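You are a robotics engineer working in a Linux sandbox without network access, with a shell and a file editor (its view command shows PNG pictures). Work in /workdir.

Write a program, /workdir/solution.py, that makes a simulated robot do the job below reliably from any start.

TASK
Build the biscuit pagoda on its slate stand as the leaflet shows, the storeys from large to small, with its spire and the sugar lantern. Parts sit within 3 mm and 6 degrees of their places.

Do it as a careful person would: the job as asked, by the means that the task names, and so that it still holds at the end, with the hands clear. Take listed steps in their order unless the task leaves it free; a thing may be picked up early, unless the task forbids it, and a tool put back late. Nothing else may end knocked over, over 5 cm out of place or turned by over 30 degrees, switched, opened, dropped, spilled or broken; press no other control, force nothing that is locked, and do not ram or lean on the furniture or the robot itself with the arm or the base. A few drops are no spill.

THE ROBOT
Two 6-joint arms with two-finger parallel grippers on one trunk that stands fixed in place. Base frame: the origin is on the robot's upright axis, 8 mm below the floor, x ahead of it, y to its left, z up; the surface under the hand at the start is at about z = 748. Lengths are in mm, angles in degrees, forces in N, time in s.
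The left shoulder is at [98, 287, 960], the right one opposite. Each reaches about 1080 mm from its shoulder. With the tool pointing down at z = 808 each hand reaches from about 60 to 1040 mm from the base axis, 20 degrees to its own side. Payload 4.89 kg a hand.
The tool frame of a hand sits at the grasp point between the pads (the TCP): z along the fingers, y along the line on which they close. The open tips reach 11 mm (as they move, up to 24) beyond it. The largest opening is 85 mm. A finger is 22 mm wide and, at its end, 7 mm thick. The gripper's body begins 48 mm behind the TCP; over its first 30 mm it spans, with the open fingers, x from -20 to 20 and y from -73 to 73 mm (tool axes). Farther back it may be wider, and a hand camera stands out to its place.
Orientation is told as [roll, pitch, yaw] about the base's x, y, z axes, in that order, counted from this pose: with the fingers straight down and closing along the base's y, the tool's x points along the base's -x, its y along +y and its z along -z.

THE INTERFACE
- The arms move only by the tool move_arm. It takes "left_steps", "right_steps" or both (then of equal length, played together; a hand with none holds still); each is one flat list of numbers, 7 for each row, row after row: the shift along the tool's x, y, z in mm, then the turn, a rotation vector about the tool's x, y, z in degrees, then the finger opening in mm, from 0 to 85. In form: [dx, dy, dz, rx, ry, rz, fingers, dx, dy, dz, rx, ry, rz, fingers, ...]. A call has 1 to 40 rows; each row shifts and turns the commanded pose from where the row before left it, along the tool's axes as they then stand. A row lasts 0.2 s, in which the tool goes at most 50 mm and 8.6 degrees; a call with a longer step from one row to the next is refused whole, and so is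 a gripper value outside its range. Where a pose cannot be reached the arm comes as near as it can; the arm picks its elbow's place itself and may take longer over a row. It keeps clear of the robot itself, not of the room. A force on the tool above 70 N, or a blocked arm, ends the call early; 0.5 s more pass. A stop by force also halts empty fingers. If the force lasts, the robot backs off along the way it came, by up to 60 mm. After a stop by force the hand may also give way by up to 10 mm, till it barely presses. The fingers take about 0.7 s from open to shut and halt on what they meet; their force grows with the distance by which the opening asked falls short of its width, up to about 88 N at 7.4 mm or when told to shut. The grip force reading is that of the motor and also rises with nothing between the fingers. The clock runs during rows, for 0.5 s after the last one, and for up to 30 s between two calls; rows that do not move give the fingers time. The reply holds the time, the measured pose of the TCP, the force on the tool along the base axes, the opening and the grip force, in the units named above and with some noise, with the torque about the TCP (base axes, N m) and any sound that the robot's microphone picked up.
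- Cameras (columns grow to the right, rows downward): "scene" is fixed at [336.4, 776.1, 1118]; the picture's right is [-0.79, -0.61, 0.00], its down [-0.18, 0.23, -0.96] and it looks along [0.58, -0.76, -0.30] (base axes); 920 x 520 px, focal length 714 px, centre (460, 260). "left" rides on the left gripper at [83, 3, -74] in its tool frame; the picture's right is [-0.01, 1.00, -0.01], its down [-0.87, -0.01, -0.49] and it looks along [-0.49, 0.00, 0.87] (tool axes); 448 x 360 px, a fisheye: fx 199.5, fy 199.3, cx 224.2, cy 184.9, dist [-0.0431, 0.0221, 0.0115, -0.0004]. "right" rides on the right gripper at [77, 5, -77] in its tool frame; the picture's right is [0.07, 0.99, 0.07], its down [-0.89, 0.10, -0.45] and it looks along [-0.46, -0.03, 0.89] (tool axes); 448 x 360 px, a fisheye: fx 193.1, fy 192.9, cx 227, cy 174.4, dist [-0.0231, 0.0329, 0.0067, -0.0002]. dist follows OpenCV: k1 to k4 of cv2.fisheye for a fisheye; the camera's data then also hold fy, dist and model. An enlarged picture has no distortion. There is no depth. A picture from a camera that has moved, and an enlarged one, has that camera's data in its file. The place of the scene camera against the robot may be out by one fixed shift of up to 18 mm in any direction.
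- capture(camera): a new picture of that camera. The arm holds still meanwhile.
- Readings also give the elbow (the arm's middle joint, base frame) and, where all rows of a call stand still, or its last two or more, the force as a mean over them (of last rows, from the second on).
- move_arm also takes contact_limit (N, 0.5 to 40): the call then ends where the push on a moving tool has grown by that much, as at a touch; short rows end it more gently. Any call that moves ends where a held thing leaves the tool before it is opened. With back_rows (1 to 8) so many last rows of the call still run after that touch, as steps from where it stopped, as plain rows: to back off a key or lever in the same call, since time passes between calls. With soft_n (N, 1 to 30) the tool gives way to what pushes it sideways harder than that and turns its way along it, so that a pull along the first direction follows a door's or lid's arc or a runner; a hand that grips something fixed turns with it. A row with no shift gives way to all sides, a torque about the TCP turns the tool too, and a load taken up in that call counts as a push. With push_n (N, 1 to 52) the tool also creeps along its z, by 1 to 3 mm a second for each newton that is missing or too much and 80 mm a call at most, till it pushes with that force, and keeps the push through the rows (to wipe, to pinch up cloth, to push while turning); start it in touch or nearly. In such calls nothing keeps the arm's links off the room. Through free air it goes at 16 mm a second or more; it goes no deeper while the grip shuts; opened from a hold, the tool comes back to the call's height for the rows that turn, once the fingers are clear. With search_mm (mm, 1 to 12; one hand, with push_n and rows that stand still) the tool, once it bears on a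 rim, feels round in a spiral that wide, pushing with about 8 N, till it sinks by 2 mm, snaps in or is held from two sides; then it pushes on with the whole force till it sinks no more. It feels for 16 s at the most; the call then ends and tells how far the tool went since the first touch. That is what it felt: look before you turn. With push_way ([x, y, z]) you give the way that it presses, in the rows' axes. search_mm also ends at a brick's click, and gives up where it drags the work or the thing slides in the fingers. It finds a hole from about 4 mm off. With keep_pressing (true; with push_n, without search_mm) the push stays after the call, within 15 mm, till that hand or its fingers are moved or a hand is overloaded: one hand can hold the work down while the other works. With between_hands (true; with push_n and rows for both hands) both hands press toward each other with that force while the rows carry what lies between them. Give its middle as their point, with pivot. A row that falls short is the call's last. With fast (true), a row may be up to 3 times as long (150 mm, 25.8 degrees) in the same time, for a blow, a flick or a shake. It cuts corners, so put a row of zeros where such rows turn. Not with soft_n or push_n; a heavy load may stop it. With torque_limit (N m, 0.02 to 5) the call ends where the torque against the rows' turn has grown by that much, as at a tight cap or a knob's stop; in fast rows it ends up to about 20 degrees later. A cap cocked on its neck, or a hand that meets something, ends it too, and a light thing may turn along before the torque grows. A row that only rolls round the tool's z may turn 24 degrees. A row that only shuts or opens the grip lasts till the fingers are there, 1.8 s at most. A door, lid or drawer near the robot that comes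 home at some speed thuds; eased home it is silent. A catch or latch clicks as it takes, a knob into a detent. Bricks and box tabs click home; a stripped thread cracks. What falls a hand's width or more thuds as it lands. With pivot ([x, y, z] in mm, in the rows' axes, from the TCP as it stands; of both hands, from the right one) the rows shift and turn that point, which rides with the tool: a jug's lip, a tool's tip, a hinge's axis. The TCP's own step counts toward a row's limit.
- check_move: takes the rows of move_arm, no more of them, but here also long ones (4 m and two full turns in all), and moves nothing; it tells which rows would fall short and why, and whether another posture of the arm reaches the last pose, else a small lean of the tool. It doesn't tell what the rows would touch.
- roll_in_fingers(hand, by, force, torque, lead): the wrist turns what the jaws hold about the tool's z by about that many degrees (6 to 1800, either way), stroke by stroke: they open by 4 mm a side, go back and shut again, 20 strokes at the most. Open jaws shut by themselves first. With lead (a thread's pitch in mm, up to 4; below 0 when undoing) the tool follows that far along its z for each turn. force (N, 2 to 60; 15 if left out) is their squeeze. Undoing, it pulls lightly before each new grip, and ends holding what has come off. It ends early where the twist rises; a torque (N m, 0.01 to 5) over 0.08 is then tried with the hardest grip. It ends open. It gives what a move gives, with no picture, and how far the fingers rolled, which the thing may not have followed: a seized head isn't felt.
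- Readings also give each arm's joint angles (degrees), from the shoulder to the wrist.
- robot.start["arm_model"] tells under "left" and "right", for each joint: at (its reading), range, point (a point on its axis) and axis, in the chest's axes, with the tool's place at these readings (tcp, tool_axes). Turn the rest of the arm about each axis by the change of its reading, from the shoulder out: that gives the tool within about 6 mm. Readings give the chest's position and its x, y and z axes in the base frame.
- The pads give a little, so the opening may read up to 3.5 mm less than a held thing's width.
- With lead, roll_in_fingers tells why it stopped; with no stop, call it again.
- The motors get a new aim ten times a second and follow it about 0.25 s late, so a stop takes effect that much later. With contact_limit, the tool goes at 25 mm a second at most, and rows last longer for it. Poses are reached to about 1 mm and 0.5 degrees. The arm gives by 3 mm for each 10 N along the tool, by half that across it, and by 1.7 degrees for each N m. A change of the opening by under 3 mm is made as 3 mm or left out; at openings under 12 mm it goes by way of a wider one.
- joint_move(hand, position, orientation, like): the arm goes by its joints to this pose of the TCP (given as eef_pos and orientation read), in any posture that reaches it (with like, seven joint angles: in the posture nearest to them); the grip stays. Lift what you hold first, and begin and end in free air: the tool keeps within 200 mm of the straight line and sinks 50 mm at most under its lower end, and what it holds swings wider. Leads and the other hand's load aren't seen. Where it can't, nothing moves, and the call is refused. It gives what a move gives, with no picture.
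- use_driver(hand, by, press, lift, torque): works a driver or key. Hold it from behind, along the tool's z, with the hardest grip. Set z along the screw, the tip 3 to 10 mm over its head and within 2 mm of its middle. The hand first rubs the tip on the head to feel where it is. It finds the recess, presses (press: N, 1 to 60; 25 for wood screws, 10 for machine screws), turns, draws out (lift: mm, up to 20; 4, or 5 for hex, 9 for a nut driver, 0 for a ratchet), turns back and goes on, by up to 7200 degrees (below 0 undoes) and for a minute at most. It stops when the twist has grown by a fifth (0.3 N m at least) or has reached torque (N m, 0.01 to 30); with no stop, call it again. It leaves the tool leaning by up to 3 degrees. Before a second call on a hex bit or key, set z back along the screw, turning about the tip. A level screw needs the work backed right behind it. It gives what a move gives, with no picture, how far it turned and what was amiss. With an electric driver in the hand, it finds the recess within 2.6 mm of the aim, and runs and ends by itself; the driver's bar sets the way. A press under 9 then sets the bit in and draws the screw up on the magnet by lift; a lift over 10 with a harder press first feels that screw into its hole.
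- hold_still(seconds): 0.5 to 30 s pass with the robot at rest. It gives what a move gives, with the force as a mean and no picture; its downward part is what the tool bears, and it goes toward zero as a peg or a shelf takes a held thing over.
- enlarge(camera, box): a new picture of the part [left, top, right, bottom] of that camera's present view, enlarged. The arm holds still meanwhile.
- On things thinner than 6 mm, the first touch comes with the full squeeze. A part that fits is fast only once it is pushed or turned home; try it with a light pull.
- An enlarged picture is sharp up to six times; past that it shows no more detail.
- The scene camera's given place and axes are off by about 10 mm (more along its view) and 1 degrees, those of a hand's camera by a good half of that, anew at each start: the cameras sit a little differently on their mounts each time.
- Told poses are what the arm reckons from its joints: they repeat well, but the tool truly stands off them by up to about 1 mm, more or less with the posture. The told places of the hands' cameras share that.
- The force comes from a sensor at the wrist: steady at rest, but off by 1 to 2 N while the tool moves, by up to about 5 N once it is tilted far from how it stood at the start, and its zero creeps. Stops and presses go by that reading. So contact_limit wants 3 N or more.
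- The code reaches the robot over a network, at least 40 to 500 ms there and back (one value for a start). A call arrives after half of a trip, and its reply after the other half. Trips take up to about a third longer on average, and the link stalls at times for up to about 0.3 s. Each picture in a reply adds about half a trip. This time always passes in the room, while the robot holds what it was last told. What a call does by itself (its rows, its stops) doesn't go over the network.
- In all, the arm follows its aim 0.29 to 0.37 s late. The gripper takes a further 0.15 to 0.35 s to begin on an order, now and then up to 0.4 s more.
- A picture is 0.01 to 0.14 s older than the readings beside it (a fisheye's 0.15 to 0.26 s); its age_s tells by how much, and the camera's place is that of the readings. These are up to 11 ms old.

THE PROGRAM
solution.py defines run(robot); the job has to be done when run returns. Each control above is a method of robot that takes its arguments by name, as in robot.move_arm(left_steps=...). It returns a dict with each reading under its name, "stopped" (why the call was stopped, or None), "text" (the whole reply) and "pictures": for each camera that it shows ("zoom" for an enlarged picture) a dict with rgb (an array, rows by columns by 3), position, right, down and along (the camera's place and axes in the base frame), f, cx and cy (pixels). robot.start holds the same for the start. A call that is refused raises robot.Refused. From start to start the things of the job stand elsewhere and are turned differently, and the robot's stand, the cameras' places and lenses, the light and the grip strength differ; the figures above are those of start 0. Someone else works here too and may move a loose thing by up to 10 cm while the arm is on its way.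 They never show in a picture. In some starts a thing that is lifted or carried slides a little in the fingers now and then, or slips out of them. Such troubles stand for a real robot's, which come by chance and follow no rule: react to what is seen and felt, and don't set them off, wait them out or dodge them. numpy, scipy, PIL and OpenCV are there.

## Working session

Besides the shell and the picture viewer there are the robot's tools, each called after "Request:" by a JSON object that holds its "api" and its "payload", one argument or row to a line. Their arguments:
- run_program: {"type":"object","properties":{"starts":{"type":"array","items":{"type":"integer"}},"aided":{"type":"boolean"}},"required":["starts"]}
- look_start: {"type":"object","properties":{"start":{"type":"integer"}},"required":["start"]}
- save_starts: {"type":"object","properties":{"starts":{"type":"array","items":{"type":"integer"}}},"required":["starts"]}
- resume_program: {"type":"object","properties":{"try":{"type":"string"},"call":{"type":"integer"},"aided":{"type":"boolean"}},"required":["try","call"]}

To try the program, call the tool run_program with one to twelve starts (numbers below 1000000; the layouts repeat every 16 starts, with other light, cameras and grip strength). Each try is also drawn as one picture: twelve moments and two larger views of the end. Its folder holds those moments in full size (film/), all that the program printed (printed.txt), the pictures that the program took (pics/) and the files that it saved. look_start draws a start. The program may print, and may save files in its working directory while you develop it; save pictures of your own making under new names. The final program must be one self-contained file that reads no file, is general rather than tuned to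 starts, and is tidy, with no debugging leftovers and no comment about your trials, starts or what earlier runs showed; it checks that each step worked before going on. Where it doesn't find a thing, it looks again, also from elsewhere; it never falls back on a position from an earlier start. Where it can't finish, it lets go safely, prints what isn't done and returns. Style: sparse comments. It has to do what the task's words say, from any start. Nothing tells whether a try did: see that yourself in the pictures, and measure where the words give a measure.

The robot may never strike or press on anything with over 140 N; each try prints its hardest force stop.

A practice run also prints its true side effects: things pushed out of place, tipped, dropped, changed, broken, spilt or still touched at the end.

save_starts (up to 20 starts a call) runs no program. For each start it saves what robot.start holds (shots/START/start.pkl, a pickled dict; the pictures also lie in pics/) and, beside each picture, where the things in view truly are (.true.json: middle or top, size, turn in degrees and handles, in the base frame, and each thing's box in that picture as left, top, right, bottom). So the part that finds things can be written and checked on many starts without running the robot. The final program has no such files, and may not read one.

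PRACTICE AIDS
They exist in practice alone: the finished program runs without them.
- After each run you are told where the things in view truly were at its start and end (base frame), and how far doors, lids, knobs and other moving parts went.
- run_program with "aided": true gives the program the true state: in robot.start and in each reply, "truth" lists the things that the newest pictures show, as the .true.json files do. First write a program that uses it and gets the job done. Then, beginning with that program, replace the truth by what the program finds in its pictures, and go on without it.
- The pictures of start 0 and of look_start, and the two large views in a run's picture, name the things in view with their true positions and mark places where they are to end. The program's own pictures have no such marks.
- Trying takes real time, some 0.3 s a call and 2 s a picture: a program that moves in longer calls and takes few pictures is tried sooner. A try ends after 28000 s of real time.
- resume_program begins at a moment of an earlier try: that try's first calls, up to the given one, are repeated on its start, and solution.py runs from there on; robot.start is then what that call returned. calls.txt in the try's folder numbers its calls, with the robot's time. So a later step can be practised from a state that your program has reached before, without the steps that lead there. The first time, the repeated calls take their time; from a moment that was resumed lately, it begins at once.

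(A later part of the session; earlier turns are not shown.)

```bash
cd /workdir && cat src/h_build.py
```

```text
# ---------------------------------------------------------------- building

HOVER = 14.0


class Builder(Handler):
    """Sets the parts in their seats, one arm carrying and the other watching."""

    def __init__(self, robot):
        super().__init__(robot)
        self.lantern, self.spire = self.parts[-2:]
        self.vacant = []

    # -- where things belong

    def supports(self, part):
        if part is self.lantern:
            return [self.stand]
        index = self.parts.index(part) if part is not self.spire else 9
        return self.bodies[index - index % 3:index + 1]

    def nominal(self, part):
        """The part's place in the stand's frame."""
        if part is self.stand:
            return np.eye(4)
        if part is self.lantern:
            return pose((Stand.lantern_hole - Z * Ornament.peg) * part.scale)
        storey, step = divmod(self.parts.index(part), 3)
        height = -Ornament.peg if part is self.spire else Wall.shoulder * (1, 1, 2)[step]
        return pose(Z * (storey * (2 * Wall.shoulder + Roof.height) + height) * part.scale, rot(Z * (0, 90, 0)[step]))

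    def seat(self, part):
        """The part's place as the parts that bear it actually sit."""
        bearers = self.supports(part)[-2:]
        wanted = self.nominal(part)
        offers = [inv(self.stand.T) @ b.T @ inv(self.nominal(b)) @ wanted for b in bearers]
        yaw = np.mean([angle_about(Z, wanted[:3, 0], T[:3, 0]) for T in offers])
        return self.stand.T @ pose(np.mean([T[:3, 3] for T in offers], axis=0), rot(Z * yaw) @ wanted[:3, :3])

    def joints(self, part):
        """Heights over its seat at which the part enters a slot, socket or hole."""
        if isinstance(part.shape, Ornament):
            return [Ornament.peg * part.scale]
        whole = Wall.shoulder + Wall.tab
        crossing = isinstance(part.shape, Wall) and part.shape.slot < 0
        return [h * part.scale for h in ([2 * whole, whole] if crossing else []) + [Wall.tab]]

    @staticmethod
    def nearest_twin(part, T, near):
        if isinstance(part.shape, Ornament):
            return pose(T[:3, 3], axes(T[:3, 2], near[:3, 1]))
        return min(twins(part, T), key=lambda twin: gap(twin, near)[1])

    def sits(self, part, place, within):
        part.T = self.nearest_twin(part, part.T, place)
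        return bool(np.all(np.less(gap(part.T, place), within)))

    def borne(self, part):
        return all(b is self.stand or b in self.placed for b in self.supports(part))

    def seated(self, part):
        return self.sits(part, self.seat(part), (1.8, 5.5 if isinstance(part.shape, Ornament) else 2.5))

    # -- keeping an eye on the tower

    def tower_at(self, T):
        return [body.at(T @ inv(self.stand.T) @ body.T) for body in [self.stand] + self.placed]

    def fit_stand(self, views, T, doubt):
        """Fits the stand from this pose; gives the share of its edges that are borne out, their surplus, and the pose."""
        stand, *tower = self.tower_at(T)
        others = tower + [arm.held for arm in self.arms if arm.held]
        quality = track(views, stand, (doubt, doubt, 1, 0.3, 0.3, doubt / 2), others)
        return quality, (quality - 0.4) * sum(len(t) for t in traces(views, stand, others)), stand.T

    def stand_leads(self, arm):
        yield self.stand.T
        middle = self.stand.middle
        places = lattice(middle - (120, 120, 0), middle + (120, 120, 0), 5)[:, :, 0].reshape(-1, 3)
        for swing in (0, -35, 35):
            view = self.overview(arm, *middle[:2], bearing(arm.kin.base - middle) + swing, 55)
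            trials = sweep([view], self.stand, [rot(Z * yaw) @ self.stand.T[:3, :3] for yaw in range(-60, 61, 3)], places, self.placed)
            yield max((self.fit_stand([view], trial.T, 4) for trial in trials[:10]), key=lambda fit: fit[1])[2]

    def watch_stand(self, arm):
        """Follows the stand, and what is on it, if it has been moved."""
        if not self.park(arm):
            return
        self.wait()
        quality, _, T = self.fit_stand([self.zoom(arm, self.stand.middle, 125)], self.stand.T, 2)
        shift = T[:3, 3] - self.stand.T[:3, 3]
        if quality > 0.55 and norm(shift) < 8 and norm(cross(shift, unit(T[:3, 3] - arm.T[:3, 3]))) < 2.5:
            return
        for lead in self.stand_leads(arm):
            views = self.look(arm, self.stand.at(lead).middle, 125, [], elevation=35, distance=340)
            quality, _, T = self.fit_stand(views, lead, 4)
            if quality > 0.58:
                if np.all(np.less(gap(T, self.stand.T), (2, 1))):
                    return
                for body, moved in zip([self.stand] + self.placed, self.tower_at(T)):
                    body.T = moved.T
                self.review(arm)
                raise Setback('the stand has moved')
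        raise Setback('the stand is not to be seen')

    def review(self, arm):
        """Checks all that is built; what is amiss, and all above it, counts as loose again."""
        def in_place(part):
            return part.T is not None and self.sits(part, self.stand.T @ self.nominal(part), (3, 6))

        if not self.placed:
            return
        top = max(part.middle[2] for part in self.placed) + 35 - self.stand.T[2, 3]
        views = self.look(arm, self.stand.world((25, -10, top / 2 - 10)), max(top / 2 + 30, 115), self.placed, 3, 22, 330)
        refine(views, {self.stand: (0.2, 0.1), **{p: (1.0, 1.5) for p in self.placed}}, self.known(), (2.5, 1.5, 1.0), 0.6)
        for part in self.placed[::-1]:
            if isinstance(part.shape, Wall) and any(isinstance(p.shape, Roof) and part in self.supports(p) for p in self.placed):
                continue
            if agreement(views, part, self.known()) < 0.45 or not in_place(part):
                with contextlib.suppress(Setback):
                    self.confirm(part, self.look(arm, part.middle, part.radius + 8, [part], elevation=35))
            if not in_place(part):
                self.placed.remove(part)
        for part in list(self.placed):
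            if not self.borne(part):
                self.placed.remove(part)

    # -- setting a part in

    def measure(self, arm, part, views, doubt):
        """Fits the part together with its supports; tells whether all of them are borne out."""
        supports = self.supports(part)
        track(views, part, doubt, self.known(), arm.T[:3, :3])
        refine(views, {part: (1.5, 2.0), **{b: (0.25, 0.4) for b in supports if b is not self.stand}, self.stand: (0.05, 0.03)},
               self.known(), (2.4, 1.5, 1.0, 0.7), 0.6)
        return min(agreement(views, b, self.known()) for b in [part] + supports[-2:]) > 0.5

    def sights(self, arm, part, count):
        """Pictures of the part at its seat: some from the other arm, then one from its own."""
        seat = self.seat(part)
        centre = (part.middle + seat[:3, 3]) / 2 - 8 * Z
        radius = 0.75 * part.radius + norm(part.middle - seat[:3, 3]) / 2 + 12
        self.wait()
        views = self.look(self.other(arm), centre, radius, [part] + self.supports(part)[-2:], count, 24, 230)
        return views + [self.zoom(arm, centre, radius)]

    def align(self, arm, part):
        """Brings the part right over its seat; returns the tool's pose for the seated part."""
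        for attempt in range(5):
            close = part.T[2, 3] - self.seat(part)[2, 3] < self.joints(part)[0] + 7
            views = self.sights(arm, part, 3 if close else 1 + (attempt > 0))
            self.check_hold(arm)
            expected = inv(self.seat(part)) @ part.T
            if not any(self.measure(arm, part, views, doubt) for doubt in ((1.5, 0.7, 1.5, 1, 3, 1), (5, 1, 5, 3, 14, 3))):
                raise Setback('the %s or its seat does not look as it should' % part.name)
            arm.hold = inv(arm.T) @ part.T
            surprise = gap(inv(self.seat(part)) @ part.T, expected)
            goal = self.nearest_twin(part, self.seat(part), part.T) @ inv(arm.hold)
            if self.room(arm, [goal, shifted(goal, Z * (self.joints(part)[0] + HOVER))], floor=self.board).min() < -self.leeway(part):
                raise Setback('the %s has slid too far in the fingers' % part.name)
            large = surprise[0] > 3 or surprise[1] > 4
            above = shifted(goal, Z * (self.joints(part)[0] + (HOVER if large else 4)))
            self.slide(arm, above, 3, limit=4)
            if close and surprise[0] < 2 and surprise[1] < 3:
                return goal
        raise Setback('the %s does not keep still over its seat' % part.name)

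    @staticmethod
    def leeway(part):
        """How far above its seat the part may be let go."""
        return 5.0 if isinstance(part.shape, Ornament) else 1.0

    def lower(self, arm, height, step, rest):
        """Goes straight down, gently; tells whether the way was free."""
        stopped = self.slide(arm, shifted(arm.T, Z * (height - arm.T[2, 3])), step, limit=4)
        push = self.weigh(arm)[2] - rest
        self.check_hold(arm)
        return not stopped and push < 2.0

    def pushed_back(self, part, point):
        """How far a point of the held part is seen above where the fingers should have it; a light grip gives unfelt."""
        seen = part.at(part.T)
        track([self.zoom(arm, part.middle, part.radius) for arm in self.arms], seen, (0.7, 0.7, 1.5, 3, 3, 1), self.known())
        return seen.world(point)[2] - part.world(point)[2]

    def insert(self, arm, part, goal, rings):
        """Lowers the part joint by joint, feeling around on so many rings where it bears on a rim."""
        rest = self.weigh(arm)[2]
        yaw = bearing(self.stand.T[:3, 0])
        nudges = [0 * Z] + [r * heading(yaw + a + b) for r, b in ((0.7, 0), (1.0, 45), (1.4, 0))[:rings] for a in (0, 180, 90, 270)]
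        for joint, mouth in zip(self.joints(part), part.shape.low[2] * np.array([1, 0, 1])):
            for nudge in nudges:
                above = shifted(goal, nudge + Z * (joint + 2))
                if not self.lower(arm, above[2, 3], 1.5, rest):
                    return False
                self.settle(arm, above, part.world(Z * mouth), 0.2)
                free = self.lower(arm, above[2, 3] - 4.7, 0.6, rest)
                if self.pushed_back(part, Z * mouth) > 1.3:
                    return False
                if free:
                    goal = shifted(goal, nudge)
                    break
                self.slide(arm, above, 2)
            else:
                return False
        short = max(-0.3, 0.3 - self.room(arm, [goal], floor=self.board)[0])
        self.lower(arm, goal[2, 3] + short, 0.6, rest)
        return arm.T[2, 3] - goal[2, 3] < self.leeway(part) + 1.5

    def place(self, arm):
        part, grip = arm.held, arm.grip
        self.watch_stand(self.other(arm))
        rise = self.joints(part)[0] + HOVER
        grip.T = inv(arm.hold)
        strain, target = self.best_target(arm, part, grip, twins(part, self.seat(part)), rise, -self.leeway(part))
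        if np.isinf(strain) or not self.borne(part):
            self.lay_down(arm)
            return
        self.travel(arm, shifted(target @ grip.T, Z * rise))
        for attempt in range(3):
            goal = self.align(arm, part)
            if self.insert(arm, part, goal, attempt + 1):
                break
            self.slide(arm, shifted(arm.T, Z * (goal[2, 3] + rise - arm.T[2, 3])), 3, limit=8)
        else:
            raise Setback('the %s does not go in' % part.name)
        self.let_go(arm)
        seen = self.measure(arm, part, self.sights(arm, part, 2), (0.7, 0.7, 0.7, 1, 1, 1))
        if not (seen and self.seated(part)):
            raise Setback('the %s does not sit right' % part.name)
        self.placed.append(part)

    # -- fetching a part

    def resting_places(self, part):
        """Poses in which the part can lie where a roof has been, or else on the slate."""
        spots = self.vacant + [self.stand.world((102, 20, -8))]
        others = [b for b in self.known(part) if b is not self.stand]
        spots = sorted(spots, key=lambda p: min([b.distance(p) for b in others] + [99]) < part.radius + 5)[:max(1, len(spots) - 1)]
        places = []
        for spot, R in itertools.product(spots, spun([rot(part.shape.lying), rot(-part.shape.lying)], 30)):
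            points = part.shape.skin @ R.T * part.scale
            places.append(pose(spot - (*points[:, :2].mean(0), points[:, 2].min()), R))
        return places

    def lay_down(self, arm):
        part = arm.held
        arm.grip.T = inv(arm.hold)
        for drop in (0, 5, 10, 20, 40):
            strain, target = self.best_target(arm, part, arm.grip, [shifted(T, Z * drop) for T in self.resting_places(part)], 25, 0.3)
            if np.isfinite(strain):
                return self.put_down(arm, target)
        raise Setback('there is no place to put the %s down' % part.name)

    def set_aside(self, part):
        for need in (0.6, -1.5, -3.5):
            plan = self.choose(part, ornament_grips(part, part.shape.stations), self.resting_places(part), 25, need)
            if plan:
                self.pick(part, *plan[:3])
                return self.put_down(plan[0], plan[3])
        raise Setback('the %s cannot be reached' % part.name)

    def fetch(self, part):
        """Picks the part up, or does one thing that helps toward that."""
        ornaments = [p for p in (self.lantern, self.spire) if p in self.loose() and p.T is not None]
        lifted = np.vstack([part.world(part.shape.skin) + Z * h for h in (6, 12, 18, 24)])
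        for other in ornaments:
            if part not in ornaments and other.distance(lifted).min() < 1:
                return self.set_aside(other)
        for choice in ornaments if part in ornaments else [part]:
            plan = self.choose(choice, grips(choice), twins(choice, self.seat(choice)), self.joints(choice)[0] + HOVER)
            if plan:
                self.pick(choice, *plan[:3])
                if isinstance(choice.shape, Roof) and abs(plan[2][2, 3] - self.board) < 3:
                    self.vacant.append(plan[2][:3, 3])
                return
        if isinstance(part.shape, Wall):
            plan = self.choose_handover(part, grips(part), twins(part, self.seat(part)), self.joints(part)[0] + HOVER)
            if plan:
                self.pick(part, *plan[:3])
                return self.hand_over(plan[0], *plan[3:])
        near = [p for p in ornaments if norm(p.middle - part.middle) < 150]
        if not near:
            raise Setback('there is no way to grip the %s' % part.name)
        self.set_aside(min(near, key=lambda p: norm(p.middle - part.middle)))

    # -- the whole job

    def advance(self):
        for arm in self.arms:
            if arm.held:
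                self.check_hold(arm)
                arm.grip.goes += 1
                return self.place(arm) if arm.grip.goes % 4 else self.lay_down(arm)
        part = self.loose()[0]
        if part.T is None:
            self.search(part)
        elif self.borne(part) and self.seated(part):
            self.confirm(part, self.look(self.nearest_arms(part.middle)[0], part.middle, part.radius + 8, [part], elevation=30))
            self.placed += [part] * self.seated(part)
        else:
            self.fetch(part)
        if part.T is None:
            raise Setback('the %s is not to be found' % part.name, weight=3)

    def build(self):
        self.calibrate()
        setbacks = 0
        for _ in range(90):
            count = len(self.placed)
            try:
                if count < len(self.parts):
                    self.advance()
                else:
                    self.review(self.nearest_arms(self.stand.middle)[0])
                    if len(self.placed) == count:
                        return
            except (Setback, self.robot.Refused) as trouble:
                print('Setback: %s.' % trouble)
                self.wait(1.0)
                setbacks += getattr(trouble, 'weight', 1)
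            setbacks *= len(self.placed) <= count
            if setbacks > 9:
                return

    def withdraw(self):
        for arm in self.arms:
            with contextlib.suppress(Setback, self.robot.Refused):
                if arm.held:
                    self.lay_down(arm)
            with contextlib.suppress(Setback, self.robot.Refused):
                if arm.held:
                    self.slide(arm, shifted(arm.T, Z * (self.board - arm.held.middle[2])), 3, limit=4)
                    self.let_go(arm)
        for arm in self.arms * 2:
            with contextlib.suppress(Setback, self.robot.Refused):
                self.park(arm)


def run(robot):
    builder = Builder(robot)
    try:
        builder.build()
    except (Setback, robot.Refused) as trouble:
        print('Stopped: %s.' % trouble)
    builder.withdraw()
    missing = [part.name for part in builder.parts if part not in builder.placed]
    print('Not in place: %s.' % '; '.join(missing) if missing else 'The pagoda is built, with its spire and lantern.')
```

```bash
cd /workdir && cat src/e_cell.py
```

```text
class Setback(Exception):
    """A step didn't work; it is taken up again after a fresh look."""

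    def __init__(self, what, weight=1):
        super().__init__(what)
        self.weight = weight


class Arm:
    def __init__(self, side, start):
        self.side = side
        self.kin = Kinematics(start['arm_model'][side], pose(start['chest position'], np.array(start['chest axes']).T))
        self.bias, self.mount = np.zeros(3), np.eye(4)
        self.held = self.hold = self.grip = None
        self.opening, self.stiffness = 85.0, None
        self.read(start)
        picture = start['pictures'][side]
        self.lens = {k: v for k, v in picture.items() if k != 'rgb'}
        self.picture_size = np.array(picture['rgb'].shape[1::-1])
        self.told_camera = inv(self.T) @ camera_pose(picture)
        self.case = tuple(apply(self.told_camera, (0, 0, -13)))

    @property
    def camera(self):
        return self.told_camera @ self.mount

    def read(self, reply):
        R = Rotation.from_euler('xyz', reply[self.side + '_orientation'], degrees=True).as_matrix() @ DOWN
        self.T = pose(np.array(reply[self.side + '_eef_pos']) + self.bias, R)
        self.width = float(np.clip(reply[self.side + '_width'], 0, 85))
        self.pinch = reply[self.side + '_finger_force']
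        self.force = np.array(reply[self.side + '_ft_force'])
        if self.held:
            self.held.T = self.T @ self.hold

    def balls(self, way, opening=None):
        hand = hand_balls(self.width if opening is None else opening, self.case)
        return np.concatenate([carry(way, hand), [self.kin.balls(T) for T in way]], 1)


class Cell:
    """Moves the arms clear of everything known and takes the pictures."""
    TABLE = 748.0

    def __init__(self, robot):
        self.robot = robot
        self.arms = [Arm(side, robot.start) for side in ('left', 'right')]
        self.bodies = []
        self.board = self.TABLE + 12
        self.back = 1000.0
        self.bumps = []
        self.chance = np.random.default_rng(0)

    @property
    def clutter(self):
        """Height over the board up to which things of unknown place may reach."""
        return 85.0 if any(b.T is None for b in self.bodies) else 16.0

    def other(self, arm):
        return self.arms[1 - self.arms.index(arm)]

    def nearest_arms(self, point):
        return sorted(self.arms, key=lambda a: norm(a.kin.base - point))

    def known(self, *without):
        names = {b.name for b in without if b}
        return [b for b in self.bodies if b.T is not None and b.name not in names]

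    # -- clearance

    def clearance(self, balls, without=None, floor=None):
        """Least distance of each set of balls from all known things. Given a floor, the fingers may go down to it."""
        bulky = balls[..., 3] > 6
        height = balls[..., 2] - balls[..., 3] - self.board
        level = self.clutter if floor is None else np.where(bulky, 8.0, floor - self.board)
        behind = np.where(bulky, self.back + 0.45 * height - balls[..., 0] - balls[..., 3], 99)
        clear = np.minimum(height - level, behind)
        ghosts = [b.at(b.last) for b in self.bodies if b.T is None and b.last is not None]
        for body in self.known(without) + self.bumps + ghosts:
            near = ((balls[..., :3] - body.middle) ** 2).sum(2) < (balls[..., 3] + body.radius + 25) ** 2
            if near.any():
                clear[near] = np.minimum(clear[near], body.distance(balls[near][:, :3]) - balls[near][:, 3] - 3 * bulky[near])
        return clear.min(1)

    def room(self, arm, way, opening=None, without=None, load=None, floor=None):
        """Least clearance of the arm and its load at each pose; negative where a pose is out of reach."""
        if min(arm.kin.spare(T) for T in way) < 3:
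            return np.full(len(way), -99.0)
        balls = arm.balls(way, opening)
        if load:
            skin = apply(arm.hold, load.shape.skin[::1 + len(load.shape.skin) // 150] * load.scale)
            balls = np.concatenate([balls, carry(way, np.c_[skin, np.zeros(len(skin))])], 1)
        return self.clearance(balls, without or arm.held, floor)

    def apart(self, arm, way, other_pose=None):
        other = self.other(arm)
        mine, its = arm.balls(way), other.balls([other.T if other_pose is None else other_pose])[0]
        keep = (its[:, 3] > 12) | (np.arange(len(its)) % 4 == 0)
        mine, its = mine[:, keep].reshape(-1, 4), its[keep]
        return float((cdist(mine[:, :3], its[:, :3]) - mine[:, 3:] - its[:, 3]).min())

    def route(self, arm, goal, margin=18.0):
        """Corners of a clear way to the goal, or None. The clearance asked for grows with the distance from both ends."""
        start, kin, load = arm.T, arm.kin, arm.held
        ends = [min(3.0, self.room(arm, [T], load=load)[0] - 1) for T in (start, goal)]
        apart = min(30.0, self.apart(arm, [start, goal]) - 3)

        def free(way):
            need = np.minimum(*(end + margin / 90 * np.array([sum(gap(T, E)) for T in way]) for end, E in zip(ends, (start, goal))))
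            return (self.room(arm, way, load=load) > np.minimum(need, margin)).all() and self.apart(arm, way) > apart

        def linked(A, B):
            return free(kin.between(A, B, (0.25, 0.5, 0.75))) and free(kin.path(A, B, margin + 2, 5))

        if linked(start, goal):
            return [goal]
        rng = np.random.default_rng(1)
        nodes = [shifted(T, rng.uniform((-300, -220, -20), (60, 220, 260))) for T in kin.between(start, goal, rng.uniform(size=60))]
        for T, E in ((start, goal), (goal, start)):
            steps = [25 * Z, 70 * Z, 160 * Z, Z * (E[2, 3] - T[2, 3] + 25), -60 * T[:3, 2], -130 * T[:3, 2]]
            steps += [size * unit(rng.normal(size=3) + 0.6 * (Z - T[:3, 2] - X)) for size in np.linspace(30, 280, 36)]
            nodes += [shifted(T, d) for d in steps]
        nodes.sort(key=lambda T: gap(T, start)[0] + gap(T, goal)[0] - 0.5 * T[2, 3])
        trees = [[[start]], [[goal]]]
        for T in filter(lambda T: free([T]), nodes):
            joined = []
            for tree in trees:
                nearest = tree[:1] + sorted(tree[1:], key=lambda branch: sum(gap(branch[-1], T)))[:2]
                branch = next((branch for branch in nearest if linked(branch[-1], T)), None)
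                if branch:
                    tree.append(branch + [T])
                    joined.append(branch)
            if len(joined) == 2:
                return joined[0][1:] + [T] + joined[1][::-1]
        return None

    # -- motion

    def read(self, reply):
        for arm in self.arms:
            if arm.side + '_eef_pos' in reply:
                arm.read(reply)

    def play(self, arm, way, **options):
        """Drives the tool through these poses; returns why it stopped early, or None."""
        steps = [inv(a) @ b for a, b in zip([arm.T] + way, way)]
        rows = [[*D[:3, 3], *rotvec(D), arm.opening] for D in steps]
        for i in range(0, len(rows), 40):
            reply = self.robot.move_arm(**{arm.side + '_steps': [float(x) for row in rows[i:i + 40] for x in row]}, **options)
            self.read(reply)
            if reply['stopped']:
                return reply['stopped']
        return None

    def wait(self, seconds=0.6):
        self.read(self.robot.hold_still(seconds=seconds))

    def weigh(self, arm):
        self.wait(0.5)
        return arm.force

    def gauge_fingers(self, arm):
        """Finds the grip force for each millimetre of squeeze, from the force of the empty, shut jaws."""
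        self.set_fingers(arm, 0)
        self.wait()
        arm.stiffness = max(0.15 * arm.pinch, 2.0)
        self.set_fingers(arm, 85)

    def set_fingers(self, arm, opening):
        if opening != arm.opening:
            arm.opening = float(np.clip(opening, 0, 85))
            if self.play(arm, [arm.T] * 3):
                self.wait(0.8)

    def slide(self, arm, goal, step=10.0, limit=None):
        if abs(arm.kin.roll(goal) - arm.kin.roll(arm.T)) > 60 or arm.kin.spare(goal) < 0:
            raise Setback('the %s arm is at the end of its range' % arm.side)
        if self.apart(arm, [goal]) < 15 and not self.other(arm).held:
            self.park(self.other(arm), [goal])
        way = arm.kin.path(arm.T, goal, step, min(step, 7.0), ease=not limit)
        return self.play(arm, way, **({'contact_limit': limit} if limit else {}))

    def settle(self, arm, goal, point=None, within=0.4):
        """The arm moves in steps of about a millimetre: nudges it until a point that rides with the tool is over its goal."""
        mark = np.zeros(3) if point is None else apply(inv(arm.T), point)
        for attempt in range(9):
            miss, twist = apply(goal, mark) - apply(arm.T, mark), rotvec(goal @ inv(arm.T))
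            twist *= np.abs(twist) > 0.5 + 0.03 * attempt
            miss[2] *= abs(miss[2]) > 0.7
            if norm(miss) < within + 0.04 * attempt and not twist.any():
                return
            here = apply(arm.T, mark)
            aim = pose(here + 0.7 * miss, rot(0.7 * twist)) @ shifted(arm.T, -here)
            self.play(arm, arm.kin.path(arm.T, aim, 2.0, 1.0, ease=False) + [aim] * 2)

    def travel(self, arm, goal, make_room=True, within=(5, 2)):
        for _ in range(3):
            corners = self.route(arm, goal) if self.apart(arm, [goal]) > 25 else None
            if corners is None and make_room and not self.other(arm).held:
                self.park(self.other(arm), [goal, shifted(goal, 150 * Z)])
                corners = self.route(arm, goal)
            corners = corners or self.route(arm, goal, 7.0)
            if corners is None or self.apart(arm, [goal]) < 3:
                raise Setback('no clear way for the %s arm' % arm.side)
            way = []
            for a, b in zip([arm.T] + corners, corners):
                way += arm.kin.path(a, b, 30.0 if arm.held else 40.0)
            stopped = self.play(arm, way)
            if stopped and arm.held:
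                raise Setback(stopped)
            if not stopped and np.all(np.less(gap(arm.T, goal), within)):
                return
        raise Setback('the %s arm did not arrive' % arm.side)

    def home(self, arm):
        """A pose on the arm's own side from which its camera overlooks the middle of the table."""
        return self.eye_pose(arm, np.array([800, 70, self.board + 60]), 125 * np.sign(arm.kin.base[1]), 27, 560)

    def park(self, arm, needed=()):
        """Takes the arm home, or further aside if the other one needs the room now or at these poses; tells which."""
        other = self.other(arm)
        free = self.apart(other, [other.T, *needed], self.home(arm)) > 60
        goal = self.home(arm) if free else pose((500, 1.42 * arm.kin.base[1], self.board + 300), DOWN)
        if sum(gap(arm.T, goal)) > 30:
            self.travel(arm, goal, make_room=False)
        return free

    # -- pictures

    def view_of(self, arm, picture):
        balls = np.vstack([a.balls([a.T])[0] for a in self.arms])
        return View(picture, shifted(camera_pose(picture), arm.bias) @ arm.mount, balls)

    def capture(self, arm):
        return self.view_of(arm, self.robot.capture(camera=arm.side)['pictures'][arm.side])

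    def zoom(self, arm, centre, radius):
        q = apply(inv(arm.T @ arm.camera), centre)
        if q[2] < 0.45 * norm(q):
            return self.capture(arm)
        half = np.clip(radius * norm(q) / q[2] ** 2, 0.17, 0.8)
        uv = lens_project(arm.lens, np.array([(*corner, 1) for corner in square(half, *(q[:2] / q[2]))]))
        low = np.maximum([uv[[0, 3], 0].max(), uv[[0, 1], 1].max()], 0)
        high = np.minimum([uv[[1, 2], 0].min(), uv[[2, 3], 1].min()], arm.picture_size)
        if (high - low).min() < 16:
            return self.capture(arm)
        box = [int(round(x)) for x in (*low, *high)]
        return self.view_of(arm, self.robot.enlarge(camera=arm.side, box=box)['pictures']['zoom'])

    def eye_pose(self, arm, centre, azimuth, elevation, distance, spin=0.0):
        """Tool pose from which the camera sees the centre from that direction, past the fingers."""
        toward = -rot(heading(azimuth - 90) * elevation) @ heading(azimuth)
        R = axes(toward, heading(azimuth - 90)) @ rot(Z * spin) @ rot(Y * 15)
        return pose(centre - toward * distance - R @ arm.camera[:3, 3], R)

    def viewpoints(self, arm, centre, subjects, elevation, distance, taken, facing):
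        """Clear poses that show the subjects well from other directions than the eyes already taken, best first."""
        home, other = bearing(arm.kin.base - centre), self.other(arm)
        options = []
        for swing, rise, more, spin in itertools.product(range(-90, 91, 15), (0, -10, 12, 25), (0, 60, 130, 220), (0, -45, 45)):
            T = self.eye_pose(arm, centre, home + swing, elevation + rise, distance + more, spin)
            eye = apply(T, arm.camera[:3, 3])
            cost = abs(swing) / 300 + abs(rise) / 60 + more / 300 + abs(spin) / 200 + sum(gap(arm.T, T)) / 2000
            cost += sum(max(0, 55 - angle(eye - centre, e - centre)) / 25 for e in taken) + self.chance.uniform(0, 0.08)
            if facing is not None:
                cost += 2 * max(0, 0.6 - abs(unit(eye - centre) @ facing))
            options.append((cost, T, eye))
        found = []
        for cost, T, eye in sorted(options, key=lambda o: o[0]):
            if len(found) > 30 or len(found) > 3 and cost > min(f[0] for f in found):
                break
            if arm.kin.spare(T, 0.85) < 15 or self.room(arm, [T])[0] < 22 or self.apart(arm, [T]) < 65:
                continue
            balls = np.vstack([arm.balls([T])[0], other.balls([other.T])[0]])
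            for body in subjects:
                points = body.world(body.shape.features(body.local(eye))[0][::4])
                cost += 2.5 * (1 - in_sight(points, eye, balls, self.known(body)).mean()) / len(subjects)
            found.append((cost, T))
        return [T for _, T in sorted(found, key=lambda f: f[0])]

    def look(self, arm, centre, radius, subjects, count=2, elevation=45, distance=220, facing=None, taken=()):
        other, views = self.other(arm), []
        if not other.held:
            self.park(other, [self.eye_pose(arm, centre, bearing(arm.kin.base - centre), rise, distance) for rise in (elevation, 70)])
        for _ in range(count):
            options = self.viewpoints(arm, centre, subjects, elevation, distance, [*taken, *(v.eye for v in views)], facing)
            T = next((T for T in options[:4] if not other.held or self.route(arm, T)), None)
            if T is None:
                raise Setback('no viewpoint for the %s arm' % arm.side)
            if sum(gap(arm.T, T)) > 30:
                self.travel(arm, T, within=(150, 45))
                self.wait()
            views.append(self.zoom(arm, centre, radius))
        return views
```

```bash
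cd /workdir && cat src/f_find.py
```

```text
# ---------------------------------------------------------------- finding things

WORK_LOW, WORK_HIGH = np.array([540.0, -660.0]), np.array([1140.0, 760.0])
VOXEL = 5.0


def stand_guesses(view, level, scale, count=4, cell=2.0):
    """Likely poses of the stand, by matching its plan against the picture as seen from above."""
    plan = lattice(WORK_LOW - 60, WORK_HIGH + 60, cell)
    uv = view.project(np.dstack([plan, np.full(plan.shape[:2], level - 4)]))
    grey = np.log(sample(view.layer('smooth'), uv).mean(2) + 10)
    grey[~view.inside(uv)] = np.median(grey[view.inside(uv)])
    patch = lattice((-130, -130), (130, 130), cell)
    found = []
    for yaw in range(0, 360, 5):
        x, y = np.moveaxis(patch @ rot(Z * yaw)[:2, :2] / scale + (25, 0), 2, 0)
        edge = np.maximum(np.abs(x - 25) - 105, np.abs(y) - 70)
        rim, plinth = (edge > 2) & (edge < 12), np.maximum(np.abs(x), np.abs(y)) < 34
        slate = (edge < 0) & ~plinth
        scores = [cv2.matchTemplate(grey, (m / m.sum()).astype(np.float32), cv2.TM_CCORR) for m in (rim, plinth, slate)]
        mottle = cv2.matchTemplate(grey * grey, (slate / slate.sum()).astype(np.float32), cv2.TM_CCORR) - scores[2] ** 2
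        score = np.minimum(scores[0], scores[1]) + 0.3 * scores[0] - 1.3 * scores[2] - np.sqrt(np.abs(mottle))
        i, j = np.unravel_index(score.argmax(), score.shape)
        middle = np.r_[plan[i + len(patch) // 2, j + len(patch) // 2], level]
        found.append((score[i, j], pose(middle - 25 * scale * heading(yaw), rot(Z * yaw))))
    guesses = []
    for _, T in sorted(found, key=lambda f: -f[0]):
        if all(gap(T, G)[0] > 30 or gap(T, G)[1] > 20 for G in guesses):
            guesses.append(T)
    return guesses[:count]


def solve_mount(shots, stand, known_scale):
    """Camera mount, stand pose and kit scale that best explain where the stand's edges were seen."""
    def unpack(x):
        return pose(x[:3], rot(x[3:6])), stand.T @ pose(x[6:9], rot(x[9:12])), stand.scale + x[12] / 100

    def misfit(x):
        mount, T, scale = unpack(x)
        parts = [x[:13] / (8, 8, 8, 1, 1, 1, 50, 50, 50, 1, 1, 20, 0.03 if known_scale else 4), x[13:] / 0.2]
        for (lens, local, uv), shift in zip(shots, x[13:].reshape(-1, 3)):
            camera = shifted(camera_pose(lens), shift) @ mount
            parts.append((lens_project(lens, apply(inv(camera) @ T, local * scale)) - uv).ravel() / 0.4)
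        return np.concatenate(parts)

    result = least_squares(misfit, np.zeros(13 + 3 * len(shots)), method='lm')
    return (*unpack(result.x), float(np.sqrt(np.mean(result.fun ** 2))))


def votes(views, colour, grid, bodies=(), sideways=False):
    """Share of the views in which each point has the colour, leaving out what known bodies account for."""
    alike = [b for b in bodies if b.shape.colour == ('green' if colour == 'green' else 'amber')]
    total = weight = single = 0
    for view in views:
        uv, ray = view.project(grid), view.eye - grid
        far = np.linalg.norm(ray, axis=-1)
        tint = sample(view.layer(colour) * view.uncovered(alike), uv)
        telling = sample(view.uncovered(bodies), uv)
        if sideways:
            telling = telling * ramp(ray[..., 2] / far, 1.0, 0.6)
        w = view.inside(uv) * ramp(far, 800, 400) * np.maximum(tint, telling)
        total, weight, single = total + w * tint, weight + w, np.maximum(single, w * tint)
    return (total - 0.6 * single) / (weight + 0.3)


def table_top(views, plan):
    pale = ndimage.binary_opening(votes(views, 'pale', plan) > 0.6, iterations=4)
    mask = np.zeros(pale.shape, np.uint8)
    if pale.any():
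        cv2.fillConvexPoly(mask, cv2.convexHull(np.argwhere(pale)[:, ::-1].astype(np.int32)), 1)
    return mask > 0


def spots(share, blur, spacing):
    """How well each point of the grid suits a coloured spot of this size."""
    return (ndimage.gaussian_filter(share, np.array(blur) / VOXEL, mode='constant')
            - 0.4 * ndimage.gaussian_filter(share, (spacing / VOXEL, spacing / VOXEL, 0)))


def ranked(views, trials, others):
    """Fitted trials with their quality, the one that explains most edges first."""
    fits = [(track(views, trial, (2, 2, 2, 3, 3, 3), others), trial) for trial in trials]
    return sorted(fits, key=lambda f: (0.5 - f[0]) * (1 if isinstance(f[1].shape, Ornament) else f[1].shape.half))


def recognise(views, point, parts, others):
    """Which of these parts the views show near the point: its quality and a fitted copy of it."""
    places = lattice(point - 27, point + 27, 3).reshape(-1, 3)
    best = 0.0, None
    for turns in parts[0].shape.postures():
        trials = [t for part in parts for t in sweep(views, part, turns, places, others)[:max(1, 5 // len(parts))]]
        first = ranked(views, trials, others)[0][1]
        best = max(best, ranked(views, [part.at(first.T) for part in parts], others)[0], key=lambda f: f[0])
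        if best[0] > 0.72 or len(parts) > 3:
            break
    return best


class Finder(Cell):
    """Calibrates the hand cameras on the stand and keeps track of where the parts are."""

    def __init__(self, robot):
        super().__init__(robot)
        self.stand = Body('slate stand', Stand(), scale=0.96)
        self.parts = []
        for size, wall, panes, roof in (('large', 44, 5, 66), ('middle', 38, 4, 58), ('small', 32, 3, 50)):
            self.parts += [Body(size + ' wall, slot up', Wall(wall, panes, 1)), Body(size + ' wall, slot down', Wall(wall, panes, -1)),
                           Body(size + ' roof', Roof(roof, size == 'small'))]
        self.parts += [Body('sugar lantern', lantern_shape()), Body('spire', spire_shape())]
        self.bodies = [self.stand] + self.parts
        self.placed = []
        self.examined = []

    def loose(self):
        return [p for p in self.parts if p not in self.placed and all(p is not arm.held for arm in self.arms)]

    def overview(self, arm, x, y, azimuth=180, elevation=68):
        for back, more in ((0, 0), (60, 0), (0, 80), (60, 80), (120, 80), (200, 120)):
            T = self.eye_pose(arm, np.array([x - back, y, self.board]), azimuth, elevation, 310 + more)
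            if arm.kin.spare(T) > 10 and self.room(arm, [T])[0] > 25:
                self.travel(arm, T)
                break
        self.wait()
        return self.capture(arm)

    def find_stand(self, arm):
        sign = np.sign(arm.kin.base[1])
        for x, y in ((830, 120), (780, -60), (800, 300), (700, 100)):
            view = self.overview(arm, x, y * sign)
            fits = []
            for T in stand_guesses(view, self.board + 24 * self.stand.scale, self.stand.scale):
                trial = self.stand.at(T)
                fits.append((track([view], trial, (5, 5, 8, 0.7, 0.7, 3)), trial.T))
            quality, T = max(fits, key=lambda f: f[0])
            if quality > 0.55:
                self.stand.T = T
                return
        raise Setback('the slate stand is not to be seen')

    def calibration_shots(self, arm, stand, known_scale):
        shots, error = [], np.inf
        for swing, elevation, distance, spin in ((0, 60, 330, 0), (0, 65, 215, 0), (-50, 52, 240, 0), (-20, 55, 240, -80),
                                                 (0, 38, 260, 0), (50, 52, 240, 0), (20, 55, 240, 80), (0, 60, 260, 140)):
            centre = stand.world((12, 0, 0))
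            poses = [self.eye_pose(arm, centre, bearing(arm.kin.base - centre) + swing * share, elevation - drop, distance + more, spin)
                     for more, share, drop in itertools.product((0, 40, 90), (1, 0.7), (0, 8, 16))]
            T = next((T for T in poses if arm.kin.spare(T) > 15 and self.room(arm, [T])[0] > 15), None)
            if T is None:
                continue
            self.travel(arm, T)
            self.wait(0.8)
            view = self.zoom(arm, centre, 95)
            seen = stand.at(stand.T)
            track([view], seen, (9, 9, 9, 1.5, 1.5, 2))
            refine([view], {seen: (20, 10)}, jitter=0.01)
            if agreement([view], seen) < 0.6:
                continue
            trace = Trace(view, seen, [])
            shots.append((view.lens, trace.local[::5], trace.uv[::5]))
            arm.mount, stand.T, stand.scale, error = solve_mount(shots, stand.at(stand.T), known_scale or len(shots) < 4)
        return len(shots) >= 6 and error < 1.0

    def calibrate(self):
        first, second = self.arms
        for arm in self.arms:
            self.gauge_fingers(arm)
        for _ in range(4):
            self.park(second)
            self.find_stand(first)
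            if not self.calibration_shots(first, self.stand, False):
                continue
            self.board = self.stand.world((0, 0, -24))[2]
            self.park(first)
            twin = self.stand.at(self.stand.T)
            if self.calibration_shots(second, twin, True) and np.all(np.less(gap(twin.T, self.stand.T), (3.5, 0.8))):
                second.bias = self.stand.T[:3, 3] - twin.T[:3, 3]
                second.T = shifted(second.T, second.bias)
                for part in self.parts:
                    part.scale = self.stand.scale
                return
        raise Setback('the cameras could not be calibrated on the stand')

    def survey(self, arm, attempt):
        for each in (arm, self.other(arm)):
            self.park(each)
        self.set_fingers(arm, 85)
        sign = np.sign(arm.kin.base[1])
        dx, dy, swing = ((0, 0, 0), (110, 50, -15), (-70, -50, 15))[attempt]
        stops = [(900, 90, 180, 68), (730, 260, 180, 68), (900, 420, 180, 68), (800, 430, 120, 42),
                 (720, 400, 160, 38), (700, 270, 180, 38), (740, 130, 200, 38)]
        return [self.overview(arm, x + dx, 30 + (y + dy) * sign, (azimuth + swing) * sign, elevation)
                for x, y, azimuth, elevation in stops]

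    def examine(self, point, parts):
        """Looks closely at a point for one of these parts and notes which of their kind is there, if any."""
        arm = self.nearest_arms(point)[0]
        radius = 20 + 0.85 * max(part.radius for part in parts)
        views = self.look(arm, point, radius, [], elevation=42)
        quality, found = recognise(views, point, parts, self.known())
        if quality > 0.45:
            facing = found.T[:3, 1] if isinstance(found.shape, Wall) else None
            views += self.look(arm, found.middle, radius - 10, [found], 1, 38, facing=facing, taken=[v.eye for v in views])
            kin = {part.name: part for part in self.loose() if type(part.shape) is type(found.shape)}
            quality, found = ranked(views, [part.at(found.T) for part in kin.values()], self.known())[0]
            if quality > 0.58:
                kin[found.name].T = found.T

    def prospects(self, views, kind, grid):
        """How likely each point of the grid is to hold a part of this kind that is not yet known."""
        known = self.known()
        if kind is Roof:
            score = spots(votes(views, 'green', grid, known), (20, 20, 4), kind.spacing)
        elif kind is Wall:
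            score = spots(votes(views, 'tan', grid, known), (9, 9, 11), kind.spacing)
        else:  # from above, the lantern's cap hides its colour
            score = spots(sum(votes(views, colour, grid, known, sideways=True) for colour in ('tan', 'gold')), (4, 4, 4), kind.spacing)
            for wall in (b for b in known if isinstance(b.shape, Wall)):
                score[np.linalg.norm(grid - wall.middle, axis=-1) < 60] *= 0.6
        table = ndimage.gaussian_filter(table_top(views, grid[:, :, 0]).astype(float), 4)
        for point in self.examined:
            score[np.linalg.norm(grid[:, :, 0, :2] - point[:2], axis=-1) < 20] *= 0.7
        return score * (0.25 + 0.75 * table[..., None] ** 2)

    def hunt(self, views, kind):
        """Examines the likeliest spots until all parts of one kind are found."""
        grid = lattice((*WORK_LOW, self.board - 10), (*WORK_HIGH, self.board + 60), VOXEL)
        fresh = np.ones(grid.shape[:3], bool)
        for _ in range(14):
            missing = [p for p in self.parts if p.T is None and isinstance(p.shape, kind)]
            score = fresh * self.prospects(views, kind, grid) if missing else np.zeros(1)
            if score.max() < 0.04:
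                return
            point = grid[np.unravel_index(score.argmax(), score.shape)]
            fresh &= np.linalg.norm(grid - point, axis=-1) > kind.spacing
            self.examined.append(point)
            with contextlib.suppress(Setback):
                self.examine(point, missing)

    def landing(self, point):
        """Where the middle of a part comes to rest if it falls straight down from this point."""
        while point[2] > self.board + 16 and min(b.distance(point) for b in self.known()) > 14:
            point = point - 2 * Z
        return point

    def search(self, wanted):
        """Looks for a part below where it was last seen, then all over the table, along with any others that are missing."""
        if wanted.last is not None:
            with contextlib.suppress(Setback):
                self.examine(self.landing(wanted.at(wanted.last).middle), [wanted])
        for attempt in range(3):
            if all(part.T is not None for part in self.parts) or attempt == 2 and wanted.T is not None:
                return
            views = [view for arm in self.arms[::-1] for view in self.survey(arm, attempt)]
            for part in self.loose() if attempt else []:
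                if part.T is not None:
                    nearest = sorted(views, key=lambda v: norm(v.eye - part.middle))[:4]
                    if agreement(nearest, part, self.known()) < 0.3:
                        part.lose()
            for kind in (Roof, Wall, Ornament):
                self.hunt(views, kind)
            plan = lattice((*WORK_LOW, self.board + 13), (*WORK_HIGH, self.board + 13), 2)[:, :, 0]
            wood = ndimage.binary_opening(votes(views, 'tan', plan, self.known()) > 0.6, iterations=2)
            wood &= ndimage.binary_erosion(table_top(views, plan - 24 * Z), iterations=16)
            self.bumps = [Body('holders', Bumps(wood, 2.0, 4.0), pose(plan[0, 0]))] if wood.any() else []
            self.back = max([self.back] + [b.middle[0] + 60 for b in self.known() if not isinstance(b.shape, Ornament)])
```

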